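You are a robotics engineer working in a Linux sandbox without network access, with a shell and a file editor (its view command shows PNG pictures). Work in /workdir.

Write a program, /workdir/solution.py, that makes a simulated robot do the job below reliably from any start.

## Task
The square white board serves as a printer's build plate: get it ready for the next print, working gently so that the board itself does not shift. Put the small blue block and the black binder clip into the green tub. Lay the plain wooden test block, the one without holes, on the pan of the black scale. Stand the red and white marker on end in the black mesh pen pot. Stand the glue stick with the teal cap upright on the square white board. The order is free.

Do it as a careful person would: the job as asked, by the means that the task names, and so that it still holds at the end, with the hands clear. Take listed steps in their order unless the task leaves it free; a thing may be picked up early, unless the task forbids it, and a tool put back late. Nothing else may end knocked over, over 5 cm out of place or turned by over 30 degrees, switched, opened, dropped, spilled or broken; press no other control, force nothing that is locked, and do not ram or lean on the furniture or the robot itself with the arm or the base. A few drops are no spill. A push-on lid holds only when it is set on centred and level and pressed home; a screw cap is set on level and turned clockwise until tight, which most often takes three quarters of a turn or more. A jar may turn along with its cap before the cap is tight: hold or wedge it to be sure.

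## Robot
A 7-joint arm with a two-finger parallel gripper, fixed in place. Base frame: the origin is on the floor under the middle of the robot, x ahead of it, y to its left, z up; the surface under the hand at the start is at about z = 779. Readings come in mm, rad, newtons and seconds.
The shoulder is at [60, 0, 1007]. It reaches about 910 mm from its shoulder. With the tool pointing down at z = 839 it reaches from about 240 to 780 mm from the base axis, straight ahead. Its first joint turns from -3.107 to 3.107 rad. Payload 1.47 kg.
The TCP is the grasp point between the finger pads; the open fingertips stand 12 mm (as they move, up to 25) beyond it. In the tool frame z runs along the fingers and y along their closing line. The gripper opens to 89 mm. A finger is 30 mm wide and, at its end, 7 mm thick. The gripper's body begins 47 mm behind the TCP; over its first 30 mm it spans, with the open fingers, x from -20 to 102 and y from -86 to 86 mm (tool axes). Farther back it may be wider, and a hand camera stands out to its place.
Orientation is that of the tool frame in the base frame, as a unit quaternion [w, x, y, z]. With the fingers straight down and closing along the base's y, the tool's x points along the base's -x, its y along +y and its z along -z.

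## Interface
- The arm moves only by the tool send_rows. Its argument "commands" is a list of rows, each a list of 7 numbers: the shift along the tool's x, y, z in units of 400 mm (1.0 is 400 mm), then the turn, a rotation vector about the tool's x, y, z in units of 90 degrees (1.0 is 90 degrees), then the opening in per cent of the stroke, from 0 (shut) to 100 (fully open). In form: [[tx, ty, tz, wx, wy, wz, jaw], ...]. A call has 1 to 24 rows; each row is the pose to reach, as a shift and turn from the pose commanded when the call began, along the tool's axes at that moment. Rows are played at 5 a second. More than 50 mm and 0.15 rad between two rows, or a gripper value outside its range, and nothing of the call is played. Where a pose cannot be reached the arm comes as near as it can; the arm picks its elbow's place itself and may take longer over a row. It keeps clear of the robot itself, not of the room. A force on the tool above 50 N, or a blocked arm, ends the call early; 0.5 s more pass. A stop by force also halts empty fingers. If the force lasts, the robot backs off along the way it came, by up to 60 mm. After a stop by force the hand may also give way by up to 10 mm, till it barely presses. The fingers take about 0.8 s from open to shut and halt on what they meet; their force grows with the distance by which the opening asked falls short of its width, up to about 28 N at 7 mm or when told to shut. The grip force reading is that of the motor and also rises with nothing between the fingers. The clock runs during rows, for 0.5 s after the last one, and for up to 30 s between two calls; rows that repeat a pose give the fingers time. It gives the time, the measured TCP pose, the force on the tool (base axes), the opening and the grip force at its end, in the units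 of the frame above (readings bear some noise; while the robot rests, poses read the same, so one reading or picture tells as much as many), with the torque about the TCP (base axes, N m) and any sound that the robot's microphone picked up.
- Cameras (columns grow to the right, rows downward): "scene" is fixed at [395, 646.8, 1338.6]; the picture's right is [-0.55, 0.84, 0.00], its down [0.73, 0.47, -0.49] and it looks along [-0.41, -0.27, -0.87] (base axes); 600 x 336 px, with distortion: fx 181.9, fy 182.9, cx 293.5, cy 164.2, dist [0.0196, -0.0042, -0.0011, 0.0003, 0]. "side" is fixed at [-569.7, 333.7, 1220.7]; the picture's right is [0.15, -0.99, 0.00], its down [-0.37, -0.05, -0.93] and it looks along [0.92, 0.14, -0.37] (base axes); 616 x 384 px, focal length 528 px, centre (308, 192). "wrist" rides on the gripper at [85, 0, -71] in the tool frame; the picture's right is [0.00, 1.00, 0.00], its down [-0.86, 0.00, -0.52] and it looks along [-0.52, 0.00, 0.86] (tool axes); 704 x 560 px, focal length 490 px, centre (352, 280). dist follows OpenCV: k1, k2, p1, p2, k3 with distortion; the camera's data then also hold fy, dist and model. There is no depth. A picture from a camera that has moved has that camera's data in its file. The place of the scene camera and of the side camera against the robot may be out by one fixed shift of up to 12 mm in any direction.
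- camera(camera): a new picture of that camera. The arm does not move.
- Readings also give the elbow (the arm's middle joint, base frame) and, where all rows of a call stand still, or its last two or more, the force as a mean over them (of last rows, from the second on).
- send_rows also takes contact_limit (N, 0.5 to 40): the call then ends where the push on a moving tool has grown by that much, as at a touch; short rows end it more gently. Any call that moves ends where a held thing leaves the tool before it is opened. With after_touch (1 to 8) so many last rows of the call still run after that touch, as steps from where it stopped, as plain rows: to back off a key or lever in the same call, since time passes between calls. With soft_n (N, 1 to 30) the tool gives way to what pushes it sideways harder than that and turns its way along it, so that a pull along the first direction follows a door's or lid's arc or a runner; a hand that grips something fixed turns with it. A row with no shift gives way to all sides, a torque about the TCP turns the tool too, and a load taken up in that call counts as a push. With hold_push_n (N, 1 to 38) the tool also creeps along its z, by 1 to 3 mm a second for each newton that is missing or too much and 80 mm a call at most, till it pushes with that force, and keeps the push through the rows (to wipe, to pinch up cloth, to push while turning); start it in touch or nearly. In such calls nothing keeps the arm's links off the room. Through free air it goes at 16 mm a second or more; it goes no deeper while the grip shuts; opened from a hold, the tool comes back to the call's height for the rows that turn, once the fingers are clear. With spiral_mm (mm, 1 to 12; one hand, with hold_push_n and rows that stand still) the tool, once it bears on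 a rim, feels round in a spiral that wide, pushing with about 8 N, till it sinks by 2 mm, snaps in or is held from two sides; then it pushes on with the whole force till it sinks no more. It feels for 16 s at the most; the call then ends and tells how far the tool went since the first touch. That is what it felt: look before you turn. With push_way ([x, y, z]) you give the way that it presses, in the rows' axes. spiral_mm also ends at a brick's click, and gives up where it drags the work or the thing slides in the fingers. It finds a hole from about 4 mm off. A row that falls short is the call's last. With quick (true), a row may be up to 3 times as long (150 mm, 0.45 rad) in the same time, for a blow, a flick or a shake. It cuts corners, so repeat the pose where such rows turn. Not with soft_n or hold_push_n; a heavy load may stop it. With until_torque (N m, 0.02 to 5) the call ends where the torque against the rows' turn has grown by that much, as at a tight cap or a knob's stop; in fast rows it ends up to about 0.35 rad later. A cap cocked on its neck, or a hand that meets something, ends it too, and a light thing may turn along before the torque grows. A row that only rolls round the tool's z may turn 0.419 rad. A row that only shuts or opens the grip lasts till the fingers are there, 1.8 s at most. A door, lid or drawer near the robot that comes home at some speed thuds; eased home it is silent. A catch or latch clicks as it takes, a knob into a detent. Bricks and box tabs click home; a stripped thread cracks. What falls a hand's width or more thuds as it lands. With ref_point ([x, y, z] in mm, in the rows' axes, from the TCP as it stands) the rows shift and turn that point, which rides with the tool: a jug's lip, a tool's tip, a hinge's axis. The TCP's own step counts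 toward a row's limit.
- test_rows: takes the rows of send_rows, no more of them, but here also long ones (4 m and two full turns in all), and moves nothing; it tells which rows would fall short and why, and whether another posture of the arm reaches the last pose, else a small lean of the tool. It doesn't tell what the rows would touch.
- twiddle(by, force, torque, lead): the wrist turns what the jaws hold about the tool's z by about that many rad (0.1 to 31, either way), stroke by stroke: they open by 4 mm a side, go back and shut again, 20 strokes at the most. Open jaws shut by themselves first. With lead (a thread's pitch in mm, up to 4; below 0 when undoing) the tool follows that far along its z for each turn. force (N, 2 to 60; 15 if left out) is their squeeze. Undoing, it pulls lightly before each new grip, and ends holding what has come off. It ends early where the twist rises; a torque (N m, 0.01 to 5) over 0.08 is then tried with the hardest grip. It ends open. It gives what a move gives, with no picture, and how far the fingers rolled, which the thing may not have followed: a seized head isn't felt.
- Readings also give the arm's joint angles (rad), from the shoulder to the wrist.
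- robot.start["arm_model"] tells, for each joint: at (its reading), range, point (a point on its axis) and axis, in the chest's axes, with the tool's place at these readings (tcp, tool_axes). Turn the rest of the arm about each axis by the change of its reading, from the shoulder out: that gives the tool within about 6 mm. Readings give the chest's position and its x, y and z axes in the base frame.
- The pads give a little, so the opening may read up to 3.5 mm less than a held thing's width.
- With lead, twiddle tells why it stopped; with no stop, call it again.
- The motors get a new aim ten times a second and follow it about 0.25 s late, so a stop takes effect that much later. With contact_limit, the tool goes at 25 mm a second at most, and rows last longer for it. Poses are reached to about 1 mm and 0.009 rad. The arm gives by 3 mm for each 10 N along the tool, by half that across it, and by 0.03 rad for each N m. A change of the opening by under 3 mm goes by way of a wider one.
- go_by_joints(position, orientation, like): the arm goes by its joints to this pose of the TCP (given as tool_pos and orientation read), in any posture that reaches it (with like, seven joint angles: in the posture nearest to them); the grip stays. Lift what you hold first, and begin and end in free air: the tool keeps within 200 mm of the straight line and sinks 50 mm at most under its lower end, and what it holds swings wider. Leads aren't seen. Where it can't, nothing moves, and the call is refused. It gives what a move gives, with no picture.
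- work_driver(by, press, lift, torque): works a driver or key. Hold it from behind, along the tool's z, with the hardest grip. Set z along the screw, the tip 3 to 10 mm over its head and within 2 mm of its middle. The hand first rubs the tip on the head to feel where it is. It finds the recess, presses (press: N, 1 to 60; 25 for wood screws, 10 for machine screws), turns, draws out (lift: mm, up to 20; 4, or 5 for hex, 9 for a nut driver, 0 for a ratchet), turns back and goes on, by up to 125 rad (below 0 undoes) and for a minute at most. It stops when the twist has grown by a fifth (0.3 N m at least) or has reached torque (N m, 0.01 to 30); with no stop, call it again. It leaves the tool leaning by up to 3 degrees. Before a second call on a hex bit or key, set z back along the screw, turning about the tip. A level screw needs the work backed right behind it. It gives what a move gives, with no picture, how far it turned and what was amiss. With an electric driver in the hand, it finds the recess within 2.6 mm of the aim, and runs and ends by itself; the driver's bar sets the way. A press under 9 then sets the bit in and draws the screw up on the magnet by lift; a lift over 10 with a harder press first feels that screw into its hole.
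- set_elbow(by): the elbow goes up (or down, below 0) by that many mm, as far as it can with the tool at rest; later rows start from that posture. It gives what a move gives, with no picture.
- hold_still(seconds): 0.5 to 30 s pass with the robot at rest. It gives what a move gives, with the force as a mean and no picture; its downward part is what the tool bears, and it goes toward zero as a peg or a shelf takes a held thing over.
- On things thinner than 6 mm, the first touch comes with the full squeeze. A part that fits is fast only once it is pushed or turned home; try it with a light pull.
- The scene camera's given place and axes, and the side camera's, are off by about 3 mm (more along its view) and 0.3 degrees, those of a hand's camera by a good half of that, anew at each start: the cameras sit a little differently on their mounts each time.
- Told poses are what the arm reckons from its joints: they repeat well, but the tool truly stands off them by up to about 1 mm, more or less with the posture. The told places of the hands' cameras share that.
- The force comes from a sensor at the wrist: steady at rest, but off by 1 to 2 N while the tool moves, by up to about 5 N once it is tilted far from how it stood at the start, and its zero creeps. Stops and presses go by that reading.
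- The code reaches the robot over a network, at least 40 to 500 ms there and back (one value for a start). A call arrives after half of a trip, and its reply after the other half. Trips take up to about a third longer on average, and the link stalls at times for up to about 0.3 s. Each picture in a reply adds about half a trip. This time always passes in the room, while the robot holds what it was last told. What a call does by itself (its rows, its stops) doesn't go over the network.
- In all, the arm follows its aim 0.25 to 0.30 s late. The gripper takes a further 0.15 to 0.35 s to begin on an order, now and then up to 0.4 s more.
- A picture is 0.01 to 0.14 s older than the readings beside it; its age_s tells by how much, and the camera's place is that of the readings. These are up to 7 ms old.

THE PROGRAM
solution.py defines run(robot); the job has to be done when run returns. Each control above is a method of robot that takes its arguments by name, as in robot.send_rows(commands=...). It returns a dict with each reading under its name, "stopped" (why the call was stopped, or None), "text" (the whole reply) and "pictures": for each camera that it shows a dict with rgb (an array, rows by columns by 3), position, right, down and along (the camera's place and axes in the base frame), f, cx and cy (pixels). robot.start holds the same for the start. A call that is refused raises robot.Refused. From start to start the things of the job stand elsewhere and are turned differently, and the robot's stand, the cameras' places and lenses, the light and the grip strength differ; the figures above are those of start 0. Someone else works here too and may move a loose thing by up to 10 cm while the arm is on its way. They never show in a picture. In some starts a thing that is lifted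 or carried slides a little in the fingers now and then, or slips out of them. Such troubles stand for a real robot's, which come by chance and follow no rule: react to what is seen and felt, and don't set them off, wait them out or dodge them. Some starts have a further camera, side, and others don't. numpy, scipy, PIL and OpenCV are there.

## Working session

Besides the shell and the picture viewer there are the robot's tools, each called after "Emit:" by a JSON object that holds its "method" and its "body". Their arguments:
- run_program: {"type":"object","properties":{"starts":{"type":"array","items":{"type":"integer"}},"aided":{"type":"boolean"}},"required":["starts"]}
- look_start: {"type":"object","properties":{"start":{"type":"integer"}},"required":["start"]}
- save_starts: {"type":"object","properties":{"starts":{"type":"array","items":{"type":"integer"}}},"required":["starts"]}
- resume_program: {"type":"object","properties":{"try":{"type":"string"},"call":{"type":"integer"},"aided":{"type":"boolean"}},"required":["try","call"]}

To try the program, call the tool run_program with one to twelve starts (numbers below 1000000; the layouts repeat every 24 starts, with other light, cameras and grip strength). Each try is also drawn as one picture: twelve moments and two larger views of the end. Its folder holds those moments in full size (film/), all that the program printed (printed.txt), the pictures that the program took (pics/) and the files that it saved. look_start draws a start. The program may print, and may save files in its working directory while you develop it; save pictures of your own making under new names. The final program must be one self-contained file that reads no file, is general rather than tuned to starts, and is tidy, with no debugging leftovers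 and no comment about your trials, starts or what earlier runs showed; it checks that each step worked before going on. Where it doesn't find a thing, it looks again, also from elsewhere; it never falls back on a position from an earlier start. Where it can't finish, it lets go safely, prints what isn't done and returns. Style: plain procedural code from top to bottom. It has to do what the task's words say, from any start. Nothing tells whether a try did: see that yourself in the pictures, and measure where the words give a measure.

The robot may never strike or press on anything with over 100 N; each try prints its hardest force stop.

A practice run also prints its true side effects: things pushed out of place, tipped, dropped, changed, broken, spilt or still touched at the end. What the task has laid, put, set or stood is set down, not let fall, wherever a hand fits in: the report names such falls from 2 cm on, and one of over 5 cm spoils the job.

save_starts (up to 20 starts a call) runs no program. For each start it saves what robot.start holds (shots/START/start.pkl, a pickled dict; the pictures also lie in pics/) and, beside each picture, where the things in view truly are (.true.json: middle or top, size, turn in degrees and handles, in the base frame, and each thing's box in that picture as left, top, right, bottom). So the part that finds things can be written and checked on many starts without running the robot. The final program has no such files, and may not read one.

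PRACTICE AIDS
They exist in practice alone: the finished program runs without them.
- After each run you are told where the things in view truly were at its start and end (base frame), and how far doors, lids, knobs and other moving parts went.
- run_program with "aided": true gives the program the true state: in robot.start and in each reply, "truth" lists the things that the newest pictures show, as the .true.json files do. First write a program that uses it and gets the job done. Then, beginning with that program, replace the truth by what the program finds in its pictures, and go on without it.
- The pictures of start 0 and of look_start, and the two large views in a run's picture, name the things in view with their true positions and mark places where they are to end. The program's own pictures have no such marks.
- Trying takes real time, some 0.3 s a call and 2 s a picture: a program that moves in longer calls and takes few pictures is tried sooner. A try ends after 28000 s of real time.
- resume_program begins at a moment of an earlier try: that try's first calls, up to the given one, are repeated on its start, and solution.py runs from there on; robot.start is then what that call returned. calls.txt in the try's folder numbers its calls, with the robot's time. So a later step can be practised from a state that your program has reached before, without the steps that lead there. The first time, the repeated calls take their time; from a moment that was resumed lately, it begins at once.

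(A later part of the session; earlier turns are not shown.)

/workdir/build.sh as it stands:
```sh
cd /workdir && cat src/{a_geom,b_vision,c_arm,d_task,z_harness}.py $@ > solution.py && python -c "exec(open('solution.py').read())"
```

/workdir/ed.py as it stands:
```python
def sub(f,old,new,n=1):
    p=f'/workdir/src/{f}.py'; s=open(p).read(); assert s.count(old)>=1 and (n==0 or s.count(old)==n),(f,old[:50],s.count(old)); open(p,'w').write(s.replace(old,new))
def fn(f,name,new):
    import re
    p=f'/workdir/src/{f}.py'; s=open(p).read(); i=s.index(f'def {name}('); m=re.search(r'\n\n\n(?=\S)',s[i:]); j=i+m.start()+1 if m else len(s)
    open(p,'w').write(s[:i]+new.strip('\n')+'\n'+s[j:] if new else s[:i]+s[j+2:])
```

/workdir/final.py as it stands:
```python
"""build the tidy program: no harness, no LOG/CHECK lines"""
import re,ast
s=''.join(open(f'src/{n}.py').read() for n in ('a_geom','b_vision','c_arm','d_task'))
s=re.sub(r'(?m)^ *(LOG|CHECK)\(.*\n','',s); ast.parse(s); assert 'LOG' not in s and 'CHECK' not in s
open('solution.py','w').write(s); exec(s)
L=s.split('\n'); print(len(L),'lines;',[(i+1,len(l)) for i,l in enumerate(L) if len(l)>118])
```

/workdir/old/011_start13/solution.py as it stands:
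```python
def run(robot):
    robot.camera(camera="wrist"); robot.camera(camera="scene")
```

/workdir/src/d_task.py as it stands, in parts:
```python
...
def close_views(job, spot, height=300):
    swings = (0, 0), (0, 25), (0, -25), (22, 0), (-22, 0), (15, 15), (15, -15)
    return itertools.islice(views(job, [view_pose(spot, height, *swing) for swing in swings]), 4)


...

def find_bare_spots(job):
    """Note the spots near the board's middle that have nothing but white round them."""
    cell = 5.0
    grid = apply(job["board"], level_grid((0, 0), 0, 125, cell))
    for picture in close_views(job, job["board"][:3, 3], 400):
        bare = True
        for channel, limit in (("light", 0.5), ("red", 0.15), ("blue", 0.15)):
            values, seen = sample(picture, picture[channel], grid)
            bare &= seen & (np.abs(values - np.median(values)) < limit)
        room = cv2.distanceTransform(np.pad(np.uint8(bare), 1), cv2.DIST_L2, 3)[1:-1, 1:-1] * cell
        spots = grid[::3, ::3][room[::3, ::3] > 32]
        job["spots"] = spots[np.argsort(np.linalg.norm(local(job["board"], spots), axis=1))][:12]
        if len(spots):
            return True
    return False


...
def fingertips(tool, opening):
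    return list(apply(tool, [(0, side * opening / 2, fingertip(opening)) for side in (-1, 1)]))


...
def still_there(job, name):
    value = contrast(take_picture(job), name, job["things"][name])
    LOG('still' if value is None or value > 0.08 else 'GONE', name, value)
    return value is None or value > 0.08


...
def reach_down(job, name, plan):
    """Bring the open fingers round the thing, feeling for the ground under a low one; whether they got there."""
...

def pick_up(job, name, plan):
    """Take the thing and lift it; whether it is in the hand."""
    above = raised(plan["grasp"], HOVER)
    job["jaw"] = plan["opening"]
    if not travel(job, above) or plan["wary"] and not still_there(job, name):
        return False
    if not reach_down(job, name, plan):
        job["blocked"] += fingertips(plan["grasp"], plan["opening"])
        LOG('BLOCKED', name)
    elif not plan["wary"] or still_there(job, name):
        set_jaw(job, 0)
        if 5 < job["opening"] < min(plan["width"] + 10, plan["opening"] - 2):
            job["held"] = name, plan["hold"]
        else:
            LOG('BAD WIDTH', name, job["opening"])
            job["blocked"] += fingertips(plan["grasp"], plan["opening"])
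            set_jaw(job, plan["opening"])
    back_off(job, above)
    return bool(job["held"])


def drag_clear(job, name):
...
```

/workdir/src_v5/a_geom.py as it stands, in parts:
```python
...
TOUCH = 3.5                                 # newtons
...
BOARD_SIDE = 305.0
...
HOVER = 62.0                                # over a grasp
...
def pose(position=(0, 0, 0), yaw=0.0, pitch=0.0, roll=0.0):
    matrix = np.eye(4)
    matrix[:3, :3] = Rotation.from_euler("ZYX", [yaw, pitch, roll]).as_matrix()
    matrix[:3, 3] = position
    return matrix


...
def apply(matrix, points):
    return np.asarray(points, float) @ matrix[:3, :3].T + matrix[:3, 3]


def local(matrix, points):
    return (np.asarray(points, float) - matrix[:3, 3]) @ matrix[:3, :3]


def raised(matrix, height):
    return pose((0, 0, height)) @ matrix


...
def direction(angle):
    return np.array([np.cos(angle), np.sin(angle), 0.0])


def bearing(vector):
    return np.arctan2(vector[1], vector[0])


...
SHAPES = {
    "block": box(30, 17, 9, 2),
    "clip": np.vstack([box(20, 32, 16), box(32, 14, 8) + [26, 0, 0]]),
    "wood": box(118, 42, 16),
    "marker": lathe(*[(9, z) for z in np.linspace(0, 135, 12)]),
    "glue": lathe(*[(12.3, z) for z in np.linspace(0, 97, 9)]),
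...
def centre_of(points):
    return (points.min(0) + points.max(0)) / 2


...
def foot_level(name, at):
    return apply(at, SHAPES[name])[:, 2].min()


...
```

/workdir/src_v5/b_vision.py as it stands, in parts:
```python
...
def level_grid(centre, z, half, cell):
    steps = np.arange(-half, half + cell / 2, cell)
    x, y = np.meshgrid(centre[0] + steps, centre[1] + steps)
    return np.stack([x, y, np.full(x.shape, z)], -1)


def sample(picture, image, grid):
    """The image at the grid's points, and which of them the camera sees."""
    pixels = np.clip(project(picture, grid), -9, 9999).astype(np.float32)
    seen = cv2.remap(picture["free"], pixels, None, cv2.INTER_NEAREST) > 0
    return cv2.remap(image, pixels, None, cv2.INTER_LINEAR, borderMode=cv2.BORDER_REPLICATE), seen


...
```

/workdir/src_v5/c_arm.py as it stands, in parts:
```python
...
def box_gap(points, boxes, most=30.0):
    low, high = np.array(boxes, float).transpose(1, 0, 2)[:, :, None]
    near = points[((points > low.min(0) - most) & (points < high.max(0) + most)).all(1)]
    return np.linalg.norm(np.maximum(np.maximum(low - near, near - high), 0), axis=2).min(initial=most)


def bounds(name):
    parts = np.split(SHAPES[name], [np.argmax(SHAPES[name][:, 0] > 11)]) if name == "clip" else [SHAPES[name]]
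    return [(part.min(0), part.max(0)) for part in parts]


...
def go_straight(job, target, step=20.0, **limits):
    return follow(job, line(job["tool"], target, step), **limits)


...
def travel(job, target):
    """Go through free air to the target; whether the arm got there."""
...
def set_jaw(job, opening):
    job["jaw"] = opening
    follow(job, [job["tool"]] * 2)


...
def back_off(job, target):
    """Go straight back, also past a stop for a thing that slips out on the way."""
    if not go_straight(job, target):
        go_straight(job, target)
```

View /workdir/v/a.jpg

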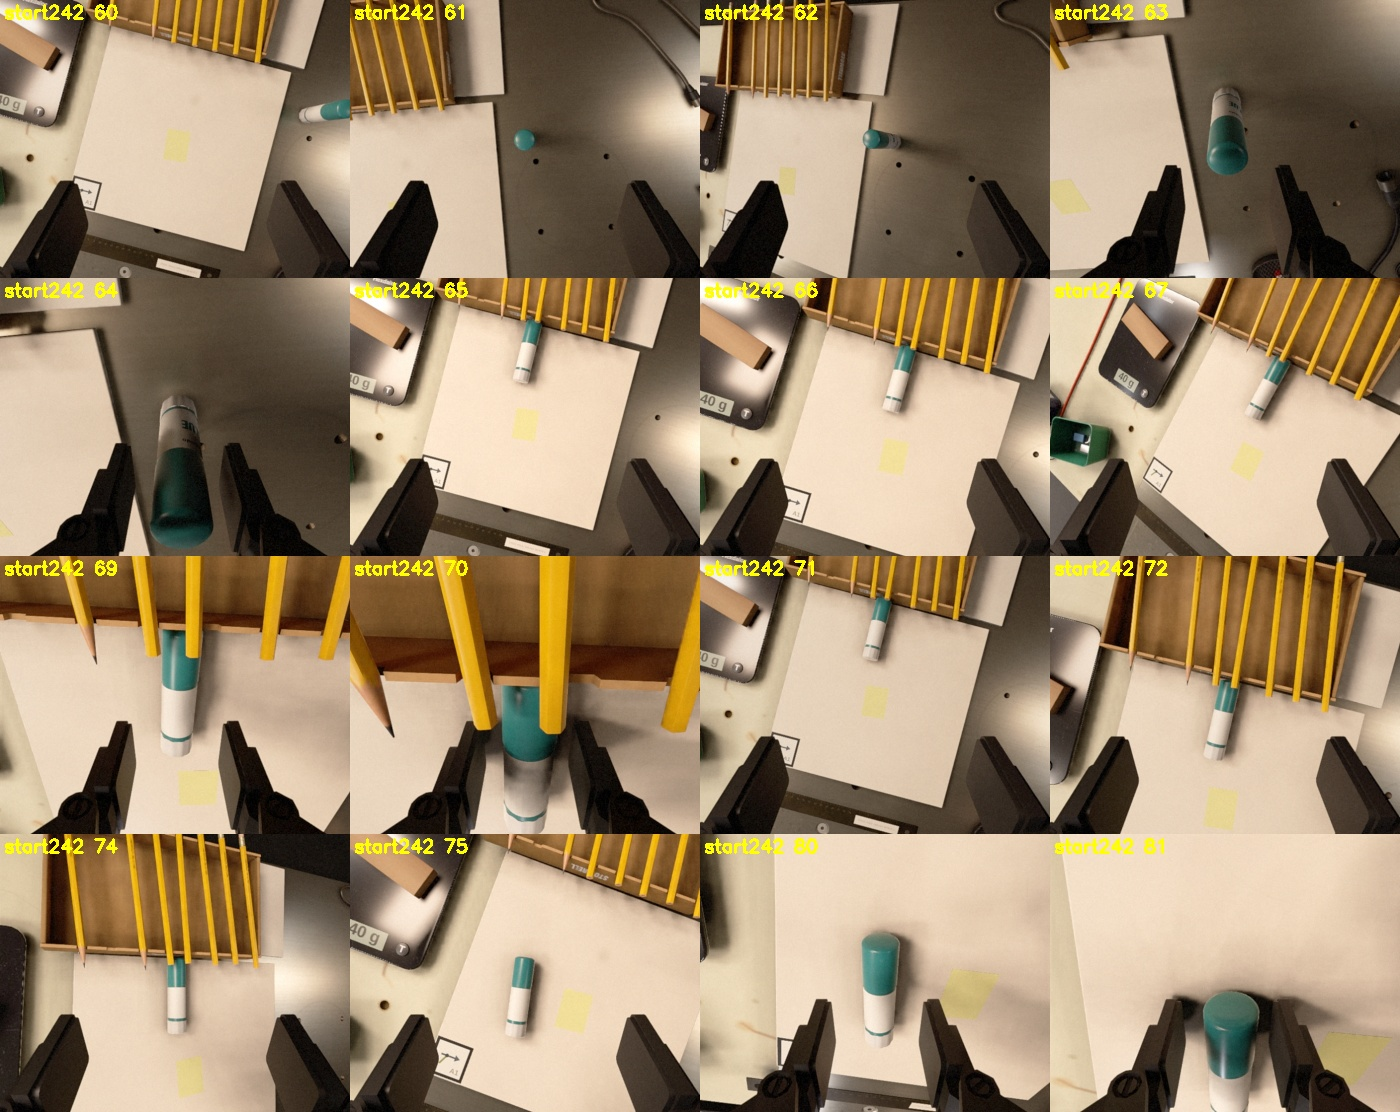

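```bash
cd /workdir && python - <<'EOF'
from ed import *
fn('d_task','find_bare_spots','''
def from_pencils(job, point):
    """The level way from the nearest of the pencils to the point; without pencils, a long one."""
    ways = (point - job["clutter"]) * [1, 1, 0]
    return min(ways, key=np.linalg.norm, default=np.array([BOARD_SIDE, 0, 0]))


def find_bare_spots(job):
    """Note spots with nothing but white round them: near the board's middle and the glue stick, far from the pencils."""
    cell, centre, stick = 5.0, job["board"][:3, 3], job["things"].get("glue", job["board"])[:3, 3]
    grid = apply(job["board"], level_grid((0, 0), 0, 125, cell))
    best = centre + 30 * (direction(bearing(stick - centre)) + direction(bearing(from_pencils(job, centre))))
    for picture in close_views(job, centre, 400):
        bare = True
        for channel, limit in (("light", 0.5), ("red", 0.15), ("blue", 0.15)):
            values, seen = sample(picture, picture[channel], grid)
            bare &= seen & (np.abs(values - np.median(values)) < limit)
        room = cv2.distanceTransform(np.pad(np.uint8(bare), 1), cv2.DIST_L2, 3)[1:-1, 1:-1] * cell
        spots = grid[::3, ::3][room[::3, ::3] > 32]
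        job["spots"] = spots[np.argsort(np.linalg.norm(spots - best, axis=1))][:8]
        if len(spots):
            return True
    return False
''')
sub('d_task','''def from_pencils(job, point):
    """The level way from the nearest of the pencils to the point; without pencils, a long one."""
    ways = (point - job["clutter"]) * [1, 1, 0]
    return min(ways, key=np.linalg.norm, default=np.array([BOARD_SIDE, 0, 0]))
''','''def from_pencils(job, point):
    """The level direction at this point that leads away from the pencils, or else towards the robot."""
    return direction(bearing(min(point - job["clutter"], key=np.linalg.norm, default=-point)))
''')
sub('d_task','direction(bearing(from_pencils(job, centre)))','from_pencils(job, centre)')
sub('d_task','''"""Note spots with nothing but white round them: near the board's middle and the glue stick, far from the pencils."""''','''"""Note all-white spots near the board's middle, on the glue stick's side and away from the pencils."""''')
sub('d_task','''def pick_up(job, name, plan):''','''def draw_out(job, name, plan):
    """If a part of the held thing is under the pencils, draw it out along the ground."""
    at = job["things"][name]
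    shadow = job["clutter"] * [1, 1, 0] + [0, 0, foot_level(name, at) + 4]
    if box_gap(local(at, shadow), bounds(name)) < 3:
        LOG('DRAW OUT', name)
        shift = pose(30 * from_pencils(job, apply(at, centre_of(SHAPES[name]))))
        plan["grasp"] = shift @ plan["grasp"]
        go_straight(job, raised(job["tool"], 3))
        go_straight(job, shift @ job["tool"], 5, contact_limit=2 * TOUCH)


def pick_up(job, name, plan):''')
fn('d_task','pick_up','''
def pick_up(job, name, plan):
    """Take the thing and lift it; whether it is in the hand."""
    job["jaw"] = plan["opening"]
    if not travel(job, raised(plan["grasp"], HOVER)) or plan["wary"] and not still_there(job, name):
        return False
    if not reach_down(job, name, plan):
        job["blocked"] += fingertips(plan["grasp"], plan["opening"])
        LOG('BLOCKED', name)
    elif not plan["wary"] or still_there(job, name):
        set_jaw(job, 0)
        if 5 < job["opening"] < min(plan["width"] + 10, plan["opening"] - 2):
            job["held"] = name, plan["hold"]
            draw_out(job, name, plan)
        else:
            LOG('BAD WIDTH', name, job["opening"])
            job["blocked"] += fingertips(plan["grasp"], plan["opening"])
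            set_jaw(job, plan["opening"])
    back_off(job, raised(plan["grasp"], HOVER))
    return bool(job["held"])
''')
EOF
cat > src/z_exp.py <<'EOF'
for _k in ('clip','block','wood','marker'): pass
_wt = work_through
def work_through(job):
    job['undone'] = [n for n in job['undone'] if n == 'glue']; _wt(job)
EOF
bash build.sh src/z_exp.py
```

```text
(no output)
```

Emit:
{"method": "resume_program", "body": {"try": "runs/036_start242", "call": 253, "aided": true}}

```text
start 242: the program ran to its end; ended at 928 s after 493 calls; force stops 0; side effects: tray pencil was pushed out of place; tray pencil was pushed out of place; picture: runs/037_start242/film.png
truly, at the start (base frame, mm): small block eraser middle [520.0, 240.0, 789.0], turned -90.0 degrees; small parts tub middle [434.0, 468.0, 787.0], turned 112.0 degrees; binder clip middle [563.0, 88.0, 793.0], turned 83.0 degrees; wooden stop block middle [680.0, 210.0, 793.0], turned -90.0 degrees; kitchen scale pan top [698.0, 440.0, 778.0], turned -90.0 degrees; marker pen middle [634.0, 36.0, 794.0], turned -179.0 degrees; pen pot top [426.0, -105.0, 783.0], turned 83.0 degrees; glue stick middle [705.0, -47.0, 827.0], turned 39.0 degrees; square work board middle [612.0, 149.0, 782.0], turned -89.0 degrees; pen pot middle [426.0, -105.0, 828.0], turned 83.0 degrees; thick cable connector middle [584.0, -224.0, 788.0], turned 27.0 degrees; thick black cable middle [383.0, -231.0, 753.0]; thin lead connector middle [601.0, -321.0, 784.0], turned 30.0 degrees; steel ruler middle [403.0, 179.0, 780.0], turned -90.0 degrees; sticky note middle [600.0, 148.0, 785.0], turned -84.0 degrees; thin black lead middle [373.0, -353.0, 727.0]
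truly, at the end (base frame, mm): small block eraser middle [424.0, 494.0, 768.0], turned -68.0 degrees; small parts tub middle [434.0, 468.0, 787.0], turned 112.0 degrees; binder clip middle [435.0, 461.0, 772.0], turned -68.0 degrees; wooden stop block middle [699.0, 440.0, 786.0], turned -105.0 degrees; kitchen scale pan top [698.0, 440.0, 778.0], turned -90.0 degrees; marker pen middle [424.0, -109.0, 850.0], turned 77.0 degrees; pen pot top [426.0, -105.0, 783.0], turned 83.0 degrees; glue stick middle [634.0, 105.0, 833.0], turned -12.0 degrees; square work board middle [612.0, 149.0, 782.0], turned -89.0 degrees; sticky note middle [600.0, 148.0, 785.0], turned -84.0 degrees; unsharpened pencil middle [848.0, 79.0, 820.0], turned -171.0 degrees; pen pot middle [426.0, -105.0, 828.0], turned 83.0 degrees; unsharpened pencil middle [851.0, 113.0, 820.0], turned -171.0 degrees; unsharpened pencil middle [848.0, 145.0, 820.0], turned -171.0 degrees; thick cable connector middle [584.0, -224.0, 788.0], turned 27.0 degrees; unsharpened pencil middle [849.0, 180.0, 821.0], turned -175.0 degrees
truly, parts that move: kitchen scale tare button slides from 0 (shut) to 2 (open) mm: -0 at the start, -0 to -0 on the way, -0 at the end; bin handle turns from 0 (shut) to 150 (open) degrees: -0 at the start, -0 to -0 on the way, -0 at the end; sharpener rotor turns from 0 (shut) to 360 (open) degrees: -0 at the start, -0 to -0 on the way, -0 at the end
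Not done: the wooden block is not on the scale
```

```bash
cd /workdir && python judge.py runs/037 900; grep -v "^  #" runs/037_start242/log.txt | grep -i "glue\|pencil"; grep -B3 -A11 "DRAW" runs/037_start242/log.txt | sed 's/ q\[[^]]*\]//' | cut -c1-150 | head -45
```

```text
037_start242 ok 927.7 143 pics ['trim [ 0.34 -1.45  0.21] 0.69 0.02'] err 1.3 
    found block [421. 492. 790.] BIGERR [-3.1, -1.7, 21.0] 0 hint | found glue [744. 178. 797.] BIGERR [2.4, 0.4, 2.0] -178 2.36 1 | NOT CONFIRMED glue [743.83 178.27 797.19] 7 | found glue [743. 178. 797.] BIGERR [2.1, 0.6, 2.0] -178 2.09 1 | NO PLAN glue False 4 | GONE glue 0.04 | found glue [743. 178. 797.] BIGERR [1.8, 0.8, 2.0] -179 2.08 1 | NO PLAN glue False 4 | found glue [620. 223. 797.] BIGERR [0.1, 0.7, 0.0] -179 2.09 2 | found glue [621. 224. 797.] BIGERR [1.8, 1.7, 0.0] -180 1.86 2 | NOT BY ROWS | REFUSED go_by_joints it found no way there; nothing moved | NOT BY ROWS x2 | REFUSED go_by_joints it found no way there; nothing moved | NOT BY ROWS
      true glue [713, 176, 798, 92, 90]
pencils 1584 142.0
found glue [744. 178. 797.] BIGERR [2.4, 0.4, 2.0] -178 2.36 1
===== glue
NOT CONFIRMED glue [743.83 178.27 797.19] 7
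found glue [743. 178. 797.] BIGERR [2.1, 0.6, 2.0] -178 2.09 1
NO PLAN glue False 4
glue cost 13.45 lean/roll [0. 0.] 44.39
still glue 0.34
GONE glue 0.04
===== glue
found glue [743. 178. 797.] BIGERR [1.8, 0.8, 2.0] -179 2.08 1
NO PLAN glue False 4
glue cost 13.54 lean/roll [0. 0.] 44.39
DRAW OUT glue
      true glue [713, 177, 801, 93, 90]
      true glue [683, 180, 801, 93, 90]
      true glue [684, 179, 860, 93, 90]
      true glue [591, 218, 858, 104, 90]
      true glue [592, 217, 798, 104, 90]
set down glue 0.29
      true glue [592, 215, 798, 104, 90]
found glue [620. 223. 797.] BIGERR [0.1, 0.7, 0.0] -179 2.09 2
===== glue
found glue [621. 224. 797.] BIGERR [1.8, 1.7, 0.0] -180 1.86 2
glue cost 46.12 lean/roll [-5.  0.] 44.39
still glue 0.62
still glue 0.52
      true glue [596, 217, 826, 97, 53]
      true glue [572, 117, 887, 43, 32]
      true glue [572, 113, 897, 49, 35]
      true glue [572, 115, 832, 49, 35]
set down glue -3.4
      true glue [556, 124, 798, 59, 90]
found glue [531. 139. 797.] err [-0.2, 1.1, 2.0] 1 1.84 2
===== glue
found glue [530. 140. 797.] err [-1.1, 1.7, 2.0] 1 1.62 2
glue cost 69.05 lean/roll [-5.  0.] 44.39
still glue 0.64
still glue 0.69
      true glue [557, 125, 798, 61, 90]
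      true glue [556, 125, 857, 60, 87]
      true glue [634, 102, 893, -13, 3]
      true glue [634, 103, 834, -12, 3]
set down glue 2.5
      true glue [634, 105, 833, -12, 0]
found glue [635. 106. 862.] err [0.9, 0.9, 0.0] 0 0.57 4
found glue [635. 106. 862.] err [0.7, 0.9, 0.0] 0 0.45 4
found glue [635. 106. 862.] err [0.6, 1.1, 0.0] 0 0.44 4
touch -2.61
  #124 send_rows 1 t512.5 [714.3, 176.9, 811.3] o44.9 F[0.3, 0.1, 0.3]  
  #125 send_rows 2 t514.2 [714.2, 177.0, 811.4] o24.5 F[0.2, 0.1, 0.1]  
DRAW OUT glue
  #126 send_rows 1 t515.0 [714.2, 176.8, 814.3] o24.5 F[0.0, 0.0, -0.6]  
      true glue [713, 177, 801, 93, 90]
  #127 send_rows 6 t516.9 [684.3, 179.8, 814.5] o24.5 F[0.5, 0.0, -0.4]  
      true glue [683, 180, 801, 93, 90]
  #128 send_rows 3 t518.1 [684.6, 179.1, 873.3] o24.5 F[0.1, -0.1, -0.6]  
      true glue [684, 179, 860, 93, 90]
  #130 send_rows 7 t520.4 [592.1, 217.7, 872.4] o24.0 F[0.0, 0.0, -0.4]  
      true glue [591, 218, 858, 104, 90]
  #131 send_rows 15 t524.5 [592.6, 217.7, 811.4] o24.0 F[0.0, 0.2, 0.9] stopped in row 10: the force on the tool changed by as much as was asked; the 
      true glue [592, 217, 798, 104, 90]
set down glue 0.29
```

```bash
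cd /workdir && awk '/set down glue 2.5/{f=1} f' runs/037_start242/log.txt | sed 's/ o[0-9.]* F\[[^]]*\]//' | grep -v camera | cut -c1-260 | head -60
```

```text
set down glue 2.5
  #202 send_rows 2 t621.0 [634.7, 85.3, 865.4] q[-0.3, 0.9, 0.1, 1.5, 1.2, 1.7, -2.4]  
      true glue [634, 105, 833, -12, 0]
  #203 send_rows 3 t622.4 [633.6, 83.9, 925.2] q[-0.4, 0.8, 0.1, 1.6, 1.3, 1.7, -2.4]  
  #205 send_rows 24 t628.0 [599.8, 90.2, 1046.1] q[0.2, -0.1, -0.1, 2.1, 0.0, 0.6, -0.1]  
  #207 send_rows 3 t629.4 [598.6, 94.3, 1060.1] q[0.2, -0.1, -0.1, 2.1, -0.0, 0.6, 0.0]  
  #210 send_rows 6 t631.5 [624.1, 10.7, 1064.9] q[0.1, 0.0, -0.3, 1.9, 0.7, 1.0, -0.8]  
found glue [635. 106. 862.] err [0.9, 0.9, 0.0] 0 0.57 4
===== final check
  #213 send_rows 18 t636.0 [411.0, 440.3, 982.9] q[0.7, -0.0, 0.2, 2.2, -0.0, 0.4, 0.0]  
  #216 send_rows 7 t638.3 [484.9, 392.9, 989.2] q[0.4, 0.1, 0.2, 2.0, 0.8, 0.8, -0.9]  
found tub [434. 469. 788.] err [0.1, 0.7, 0.0] 0 0.2 4
  #219 send_rows 7 t641.4 [411.6, 439.9, 983.2] q[0.7, -0.0, 0.2, 2.2, 0.0, 0.4, -0.0]  
  #222 send_rows 6 t644.2 [484.6, 394.2, 987.8] q[0.4, 0.1, 0.2, 2.0, 0.8, 0.8, -0.9]  
INSIDE clip
  #225 send_rows 7 t647.3 [412.1, 439.4, 982.9] q[0.7, -0.0, 0.2, 2.2, 0.0, 0.4, -0.0]  
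  #228 send_rows 7 t650.4 [484.7, 393.9, 989.0] q[0.4, 0.1, 0.2, 2.0, 0.8, 0.8, -0.9]  
found tub [434. 469. 788.] err [0.2, 0.7, 0.0] 0 0.16 4
  #231 send_rows 7 t652.7 [411.6, 440.9, 981.8] q[0.7, -0.0, 0.2, 2.2, 0.0, 0.4, -0.0]  
  #234 send_rows 7 t655.0 [485.5, 393.9, 989.8] q[0.5, 0.1, 0.0, 2.0, 0.8, 0.8, -0.9]  
INSIDE block
  #237 send_rows 8 t657.5 [642.3, 420.3, 1062.7] q[0.7, 0.4, -0.2, 1.4, 0.1, 0.8, -0.1]  
  #240 send_rows 6 t659.5 [726.9, 327.4, 1070.4] q[0.3, 0.7, 0.1, 0.9, 0.6, 1.2, -0.6]  
  #243 send_rows 12 t662.8 [579.4, 529.8, 1069.6] q[1.2, 0.8, -0.5, 0.9, -0.3, 1.1, 0.5]  
found scale [680. 439. 769.] err [0.2, -1.4, 0.0] -0 0.58 9
  #246 send_rows 16 t666.9 [722.8, 141.9, 1183.8] q[0.5, 0.4, -0.4, 1.2, 0.2, 1.1, -0.1]  
  #249 send_rows 8 t669.3 [577.2, 282.7, 1185.7] q[0.7, -0.0, -0.2, 1.6, -0.0, 1.0, 0.0]  
  #252 send_rows 6 t672.2 [496.4, 164.6, 1192.8] q[0.7, -0.3, -0.3, 1.8, -0.1, 1.3, 0.1]  
  #255 send_rows 7 t674.4 [572.4, -0.7, 1184.5] q[0.5, -0.3, -0.4, 1.9, -0.2, 1.0, 0.1]  
  #258 send_rows 24 t680.3 [185.2, 512.8, 1190.0] q[1.2, -0.2, 0.2, 1.8, 0.0, 1.0, -0.0]  
  #259 test would fall short: row 17, 18, 19 (row 17: the arm would meet the robot's body; short by 7.0 mm and 0.017 rad; another posture of the arm reaches the last pose)
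NOT BY ROWS
  #260 send_rows 1 t681.2 [185.6, 512.5, 1190.1] q[1.2, -0.2, 0.2, 1.8, 0.0, 1.0, -0.0]  
  REFUSED go_by_joints it found no way there; nothing moved
  #261 test would fall short: row 17, 18 (row 17: the arm would meet the robot's body; short by 13.0 mm and 0.017 rad; another posture of the arm reaches the last pose)
NOT BY ROWS
  #263 send_rows 10 t684.0 [-83.6, 496.6, 1184.6] q[1.4, -0.3, 0.4, 1.9, 0.1, 1.0, -0.1]  
  #266 send_rows 8 t686.5 [134.4, 485.1, 1182.7] q[1.2, -0.3, 0.2, 2.0, 0.1, 1.0, -0.1]  
  #269 send_rows 8 t688.9 [325.7, 383.9, 1185.2] q[1.0, -0.4, -0.0, 2.0, -0.0, 1.0, 0.0]  
  #272 send_rows 8 t691.3 [469.0, 217.0, 1186.3] q[0.8, -0.4, -0.2, 2.0, -0.1, 1.0, 0.1]  
  #275 send_rows 8 t693.8 [523.1, 0.5, 1186.2] q[0.5, -0.4, -0.4, 2.0, -0.3, 1.1, 0.2]  
  #278 send_rows 8 t696.2 [468.9, -217.8, 1185.6] q[0.3, -0.5, -0.6, 2.0, -0.4, 1.1, 0.3]  
  #281 send_rows 8 t698.7 [327.0, -383.8, 1183.9] q[0.0, -0.6, -0.7, 2.0, -0.6, 1.1, 0.4]  
  #284 send_rows 8 t701.1 [133.9, -485.0, 1184.4] q[-0.2, -0.6, -0.8, 1.9, -0.7, 1.2, 0.5]  
  #287 send_rows 18 t705.6 [538.0, -533.9, 1185.8] q[-0.5, 0.6, -0.7, 0.9, 0.4, 1.2, -0.2]  
  #290 send_rows 15 t709.4 [738.2, -196.8, 1184.6] q[0.0, 0.5, -0.5, 1.0, 0.3, 1.2, -0.1]  
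  #293 send_rows 15 t714.1 [737.8, 196.9, 1184.7] q[0.5, 0.5, -0.4, 1.0, 0.2, 1.2, -0.1]  
  #296 send_rows 15 t717.9 [537.3, 533.5, 1183.2] q[1.0, 0.5, -0.2, 1.0, 0.1, 1.1, -0.1]  
  #299 send_rows 14 t721.6 [195.2, 711.9, 1181.2] q[1.4, 0.5, -0.0, 1.0, 0.0, 1.0, -0.0]  
  #302 send_rows 14 t725.2 [-179.0, 693.4, 1181.5] q[1.8, 0.5, 0.2, 1.1, -0.1, 0.9, 0.0]  
  #305 send_rows 7 t728.6 [2.5, 664.1, 1184.4] q[1.6, 0.3, 0.1, 1.3, -0.0, 1.1, 0.0]  
  #308 send_rows 13 t732.1 [334.5, 574.6, 1184.4] q[1.3, 0.2, -0.1, 1.4, 0.0, 1.0, -0.0]  
  #311 send_rows 13 t735.5 [576.2, 331.4, 1184.4] q[0.9, 0.1, -0.4, 1.5, 0.0, 1.0, -0.0]  
  #314 send_rows 13 t739.1 [662.8, -0.4, 1185.7] q[0.6, 0.0, -0.6, 1.6, 0.0, 1.0, -0.0]  
  #317 send_rows 13 t743.4 [575.1, -330.1, 1184.9] q[0.2, 0.1, -0.8, 1.5, 0.1, 1.0, -0.1]  
  #320 send_rows 7 t745.6 [492.1, -183.8, 1200.2] q[0.4, -0.2, -0.7, 1.6, -0.2, 1.5, 0.1]  
  #323 send_rows 12 t749.6 [509.0, 140.1, 1200.2] q[0.6, -0.1, -0.3, 1.6, -0.1, 1.5, 0.0]  
  #326 send_rows 12 t752.9 [316.5, 390.2, 1197.8] q[1.0, -0.2, 0.0, 1.7, 0.0, 1.4, -0.0]  
  #329 send_rows 11 t755.9 [35.5, 463.2, 1192.0] q[1.3, -0.3, 0.3, 1.8, 0.1, 1.3, -0.1]  
  #332 send_rows 24 t761.7 [474.9, -14.8, 1059.7] q[0.4, -0.5, -0.4, 2.3, -0.2, 1.1, 0.2]  
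```

```bash
cd /workdir && python final.py && python unused.py; rm -rf src_v6; cp -r src src_v6
```

```text
1477 lines; []
```

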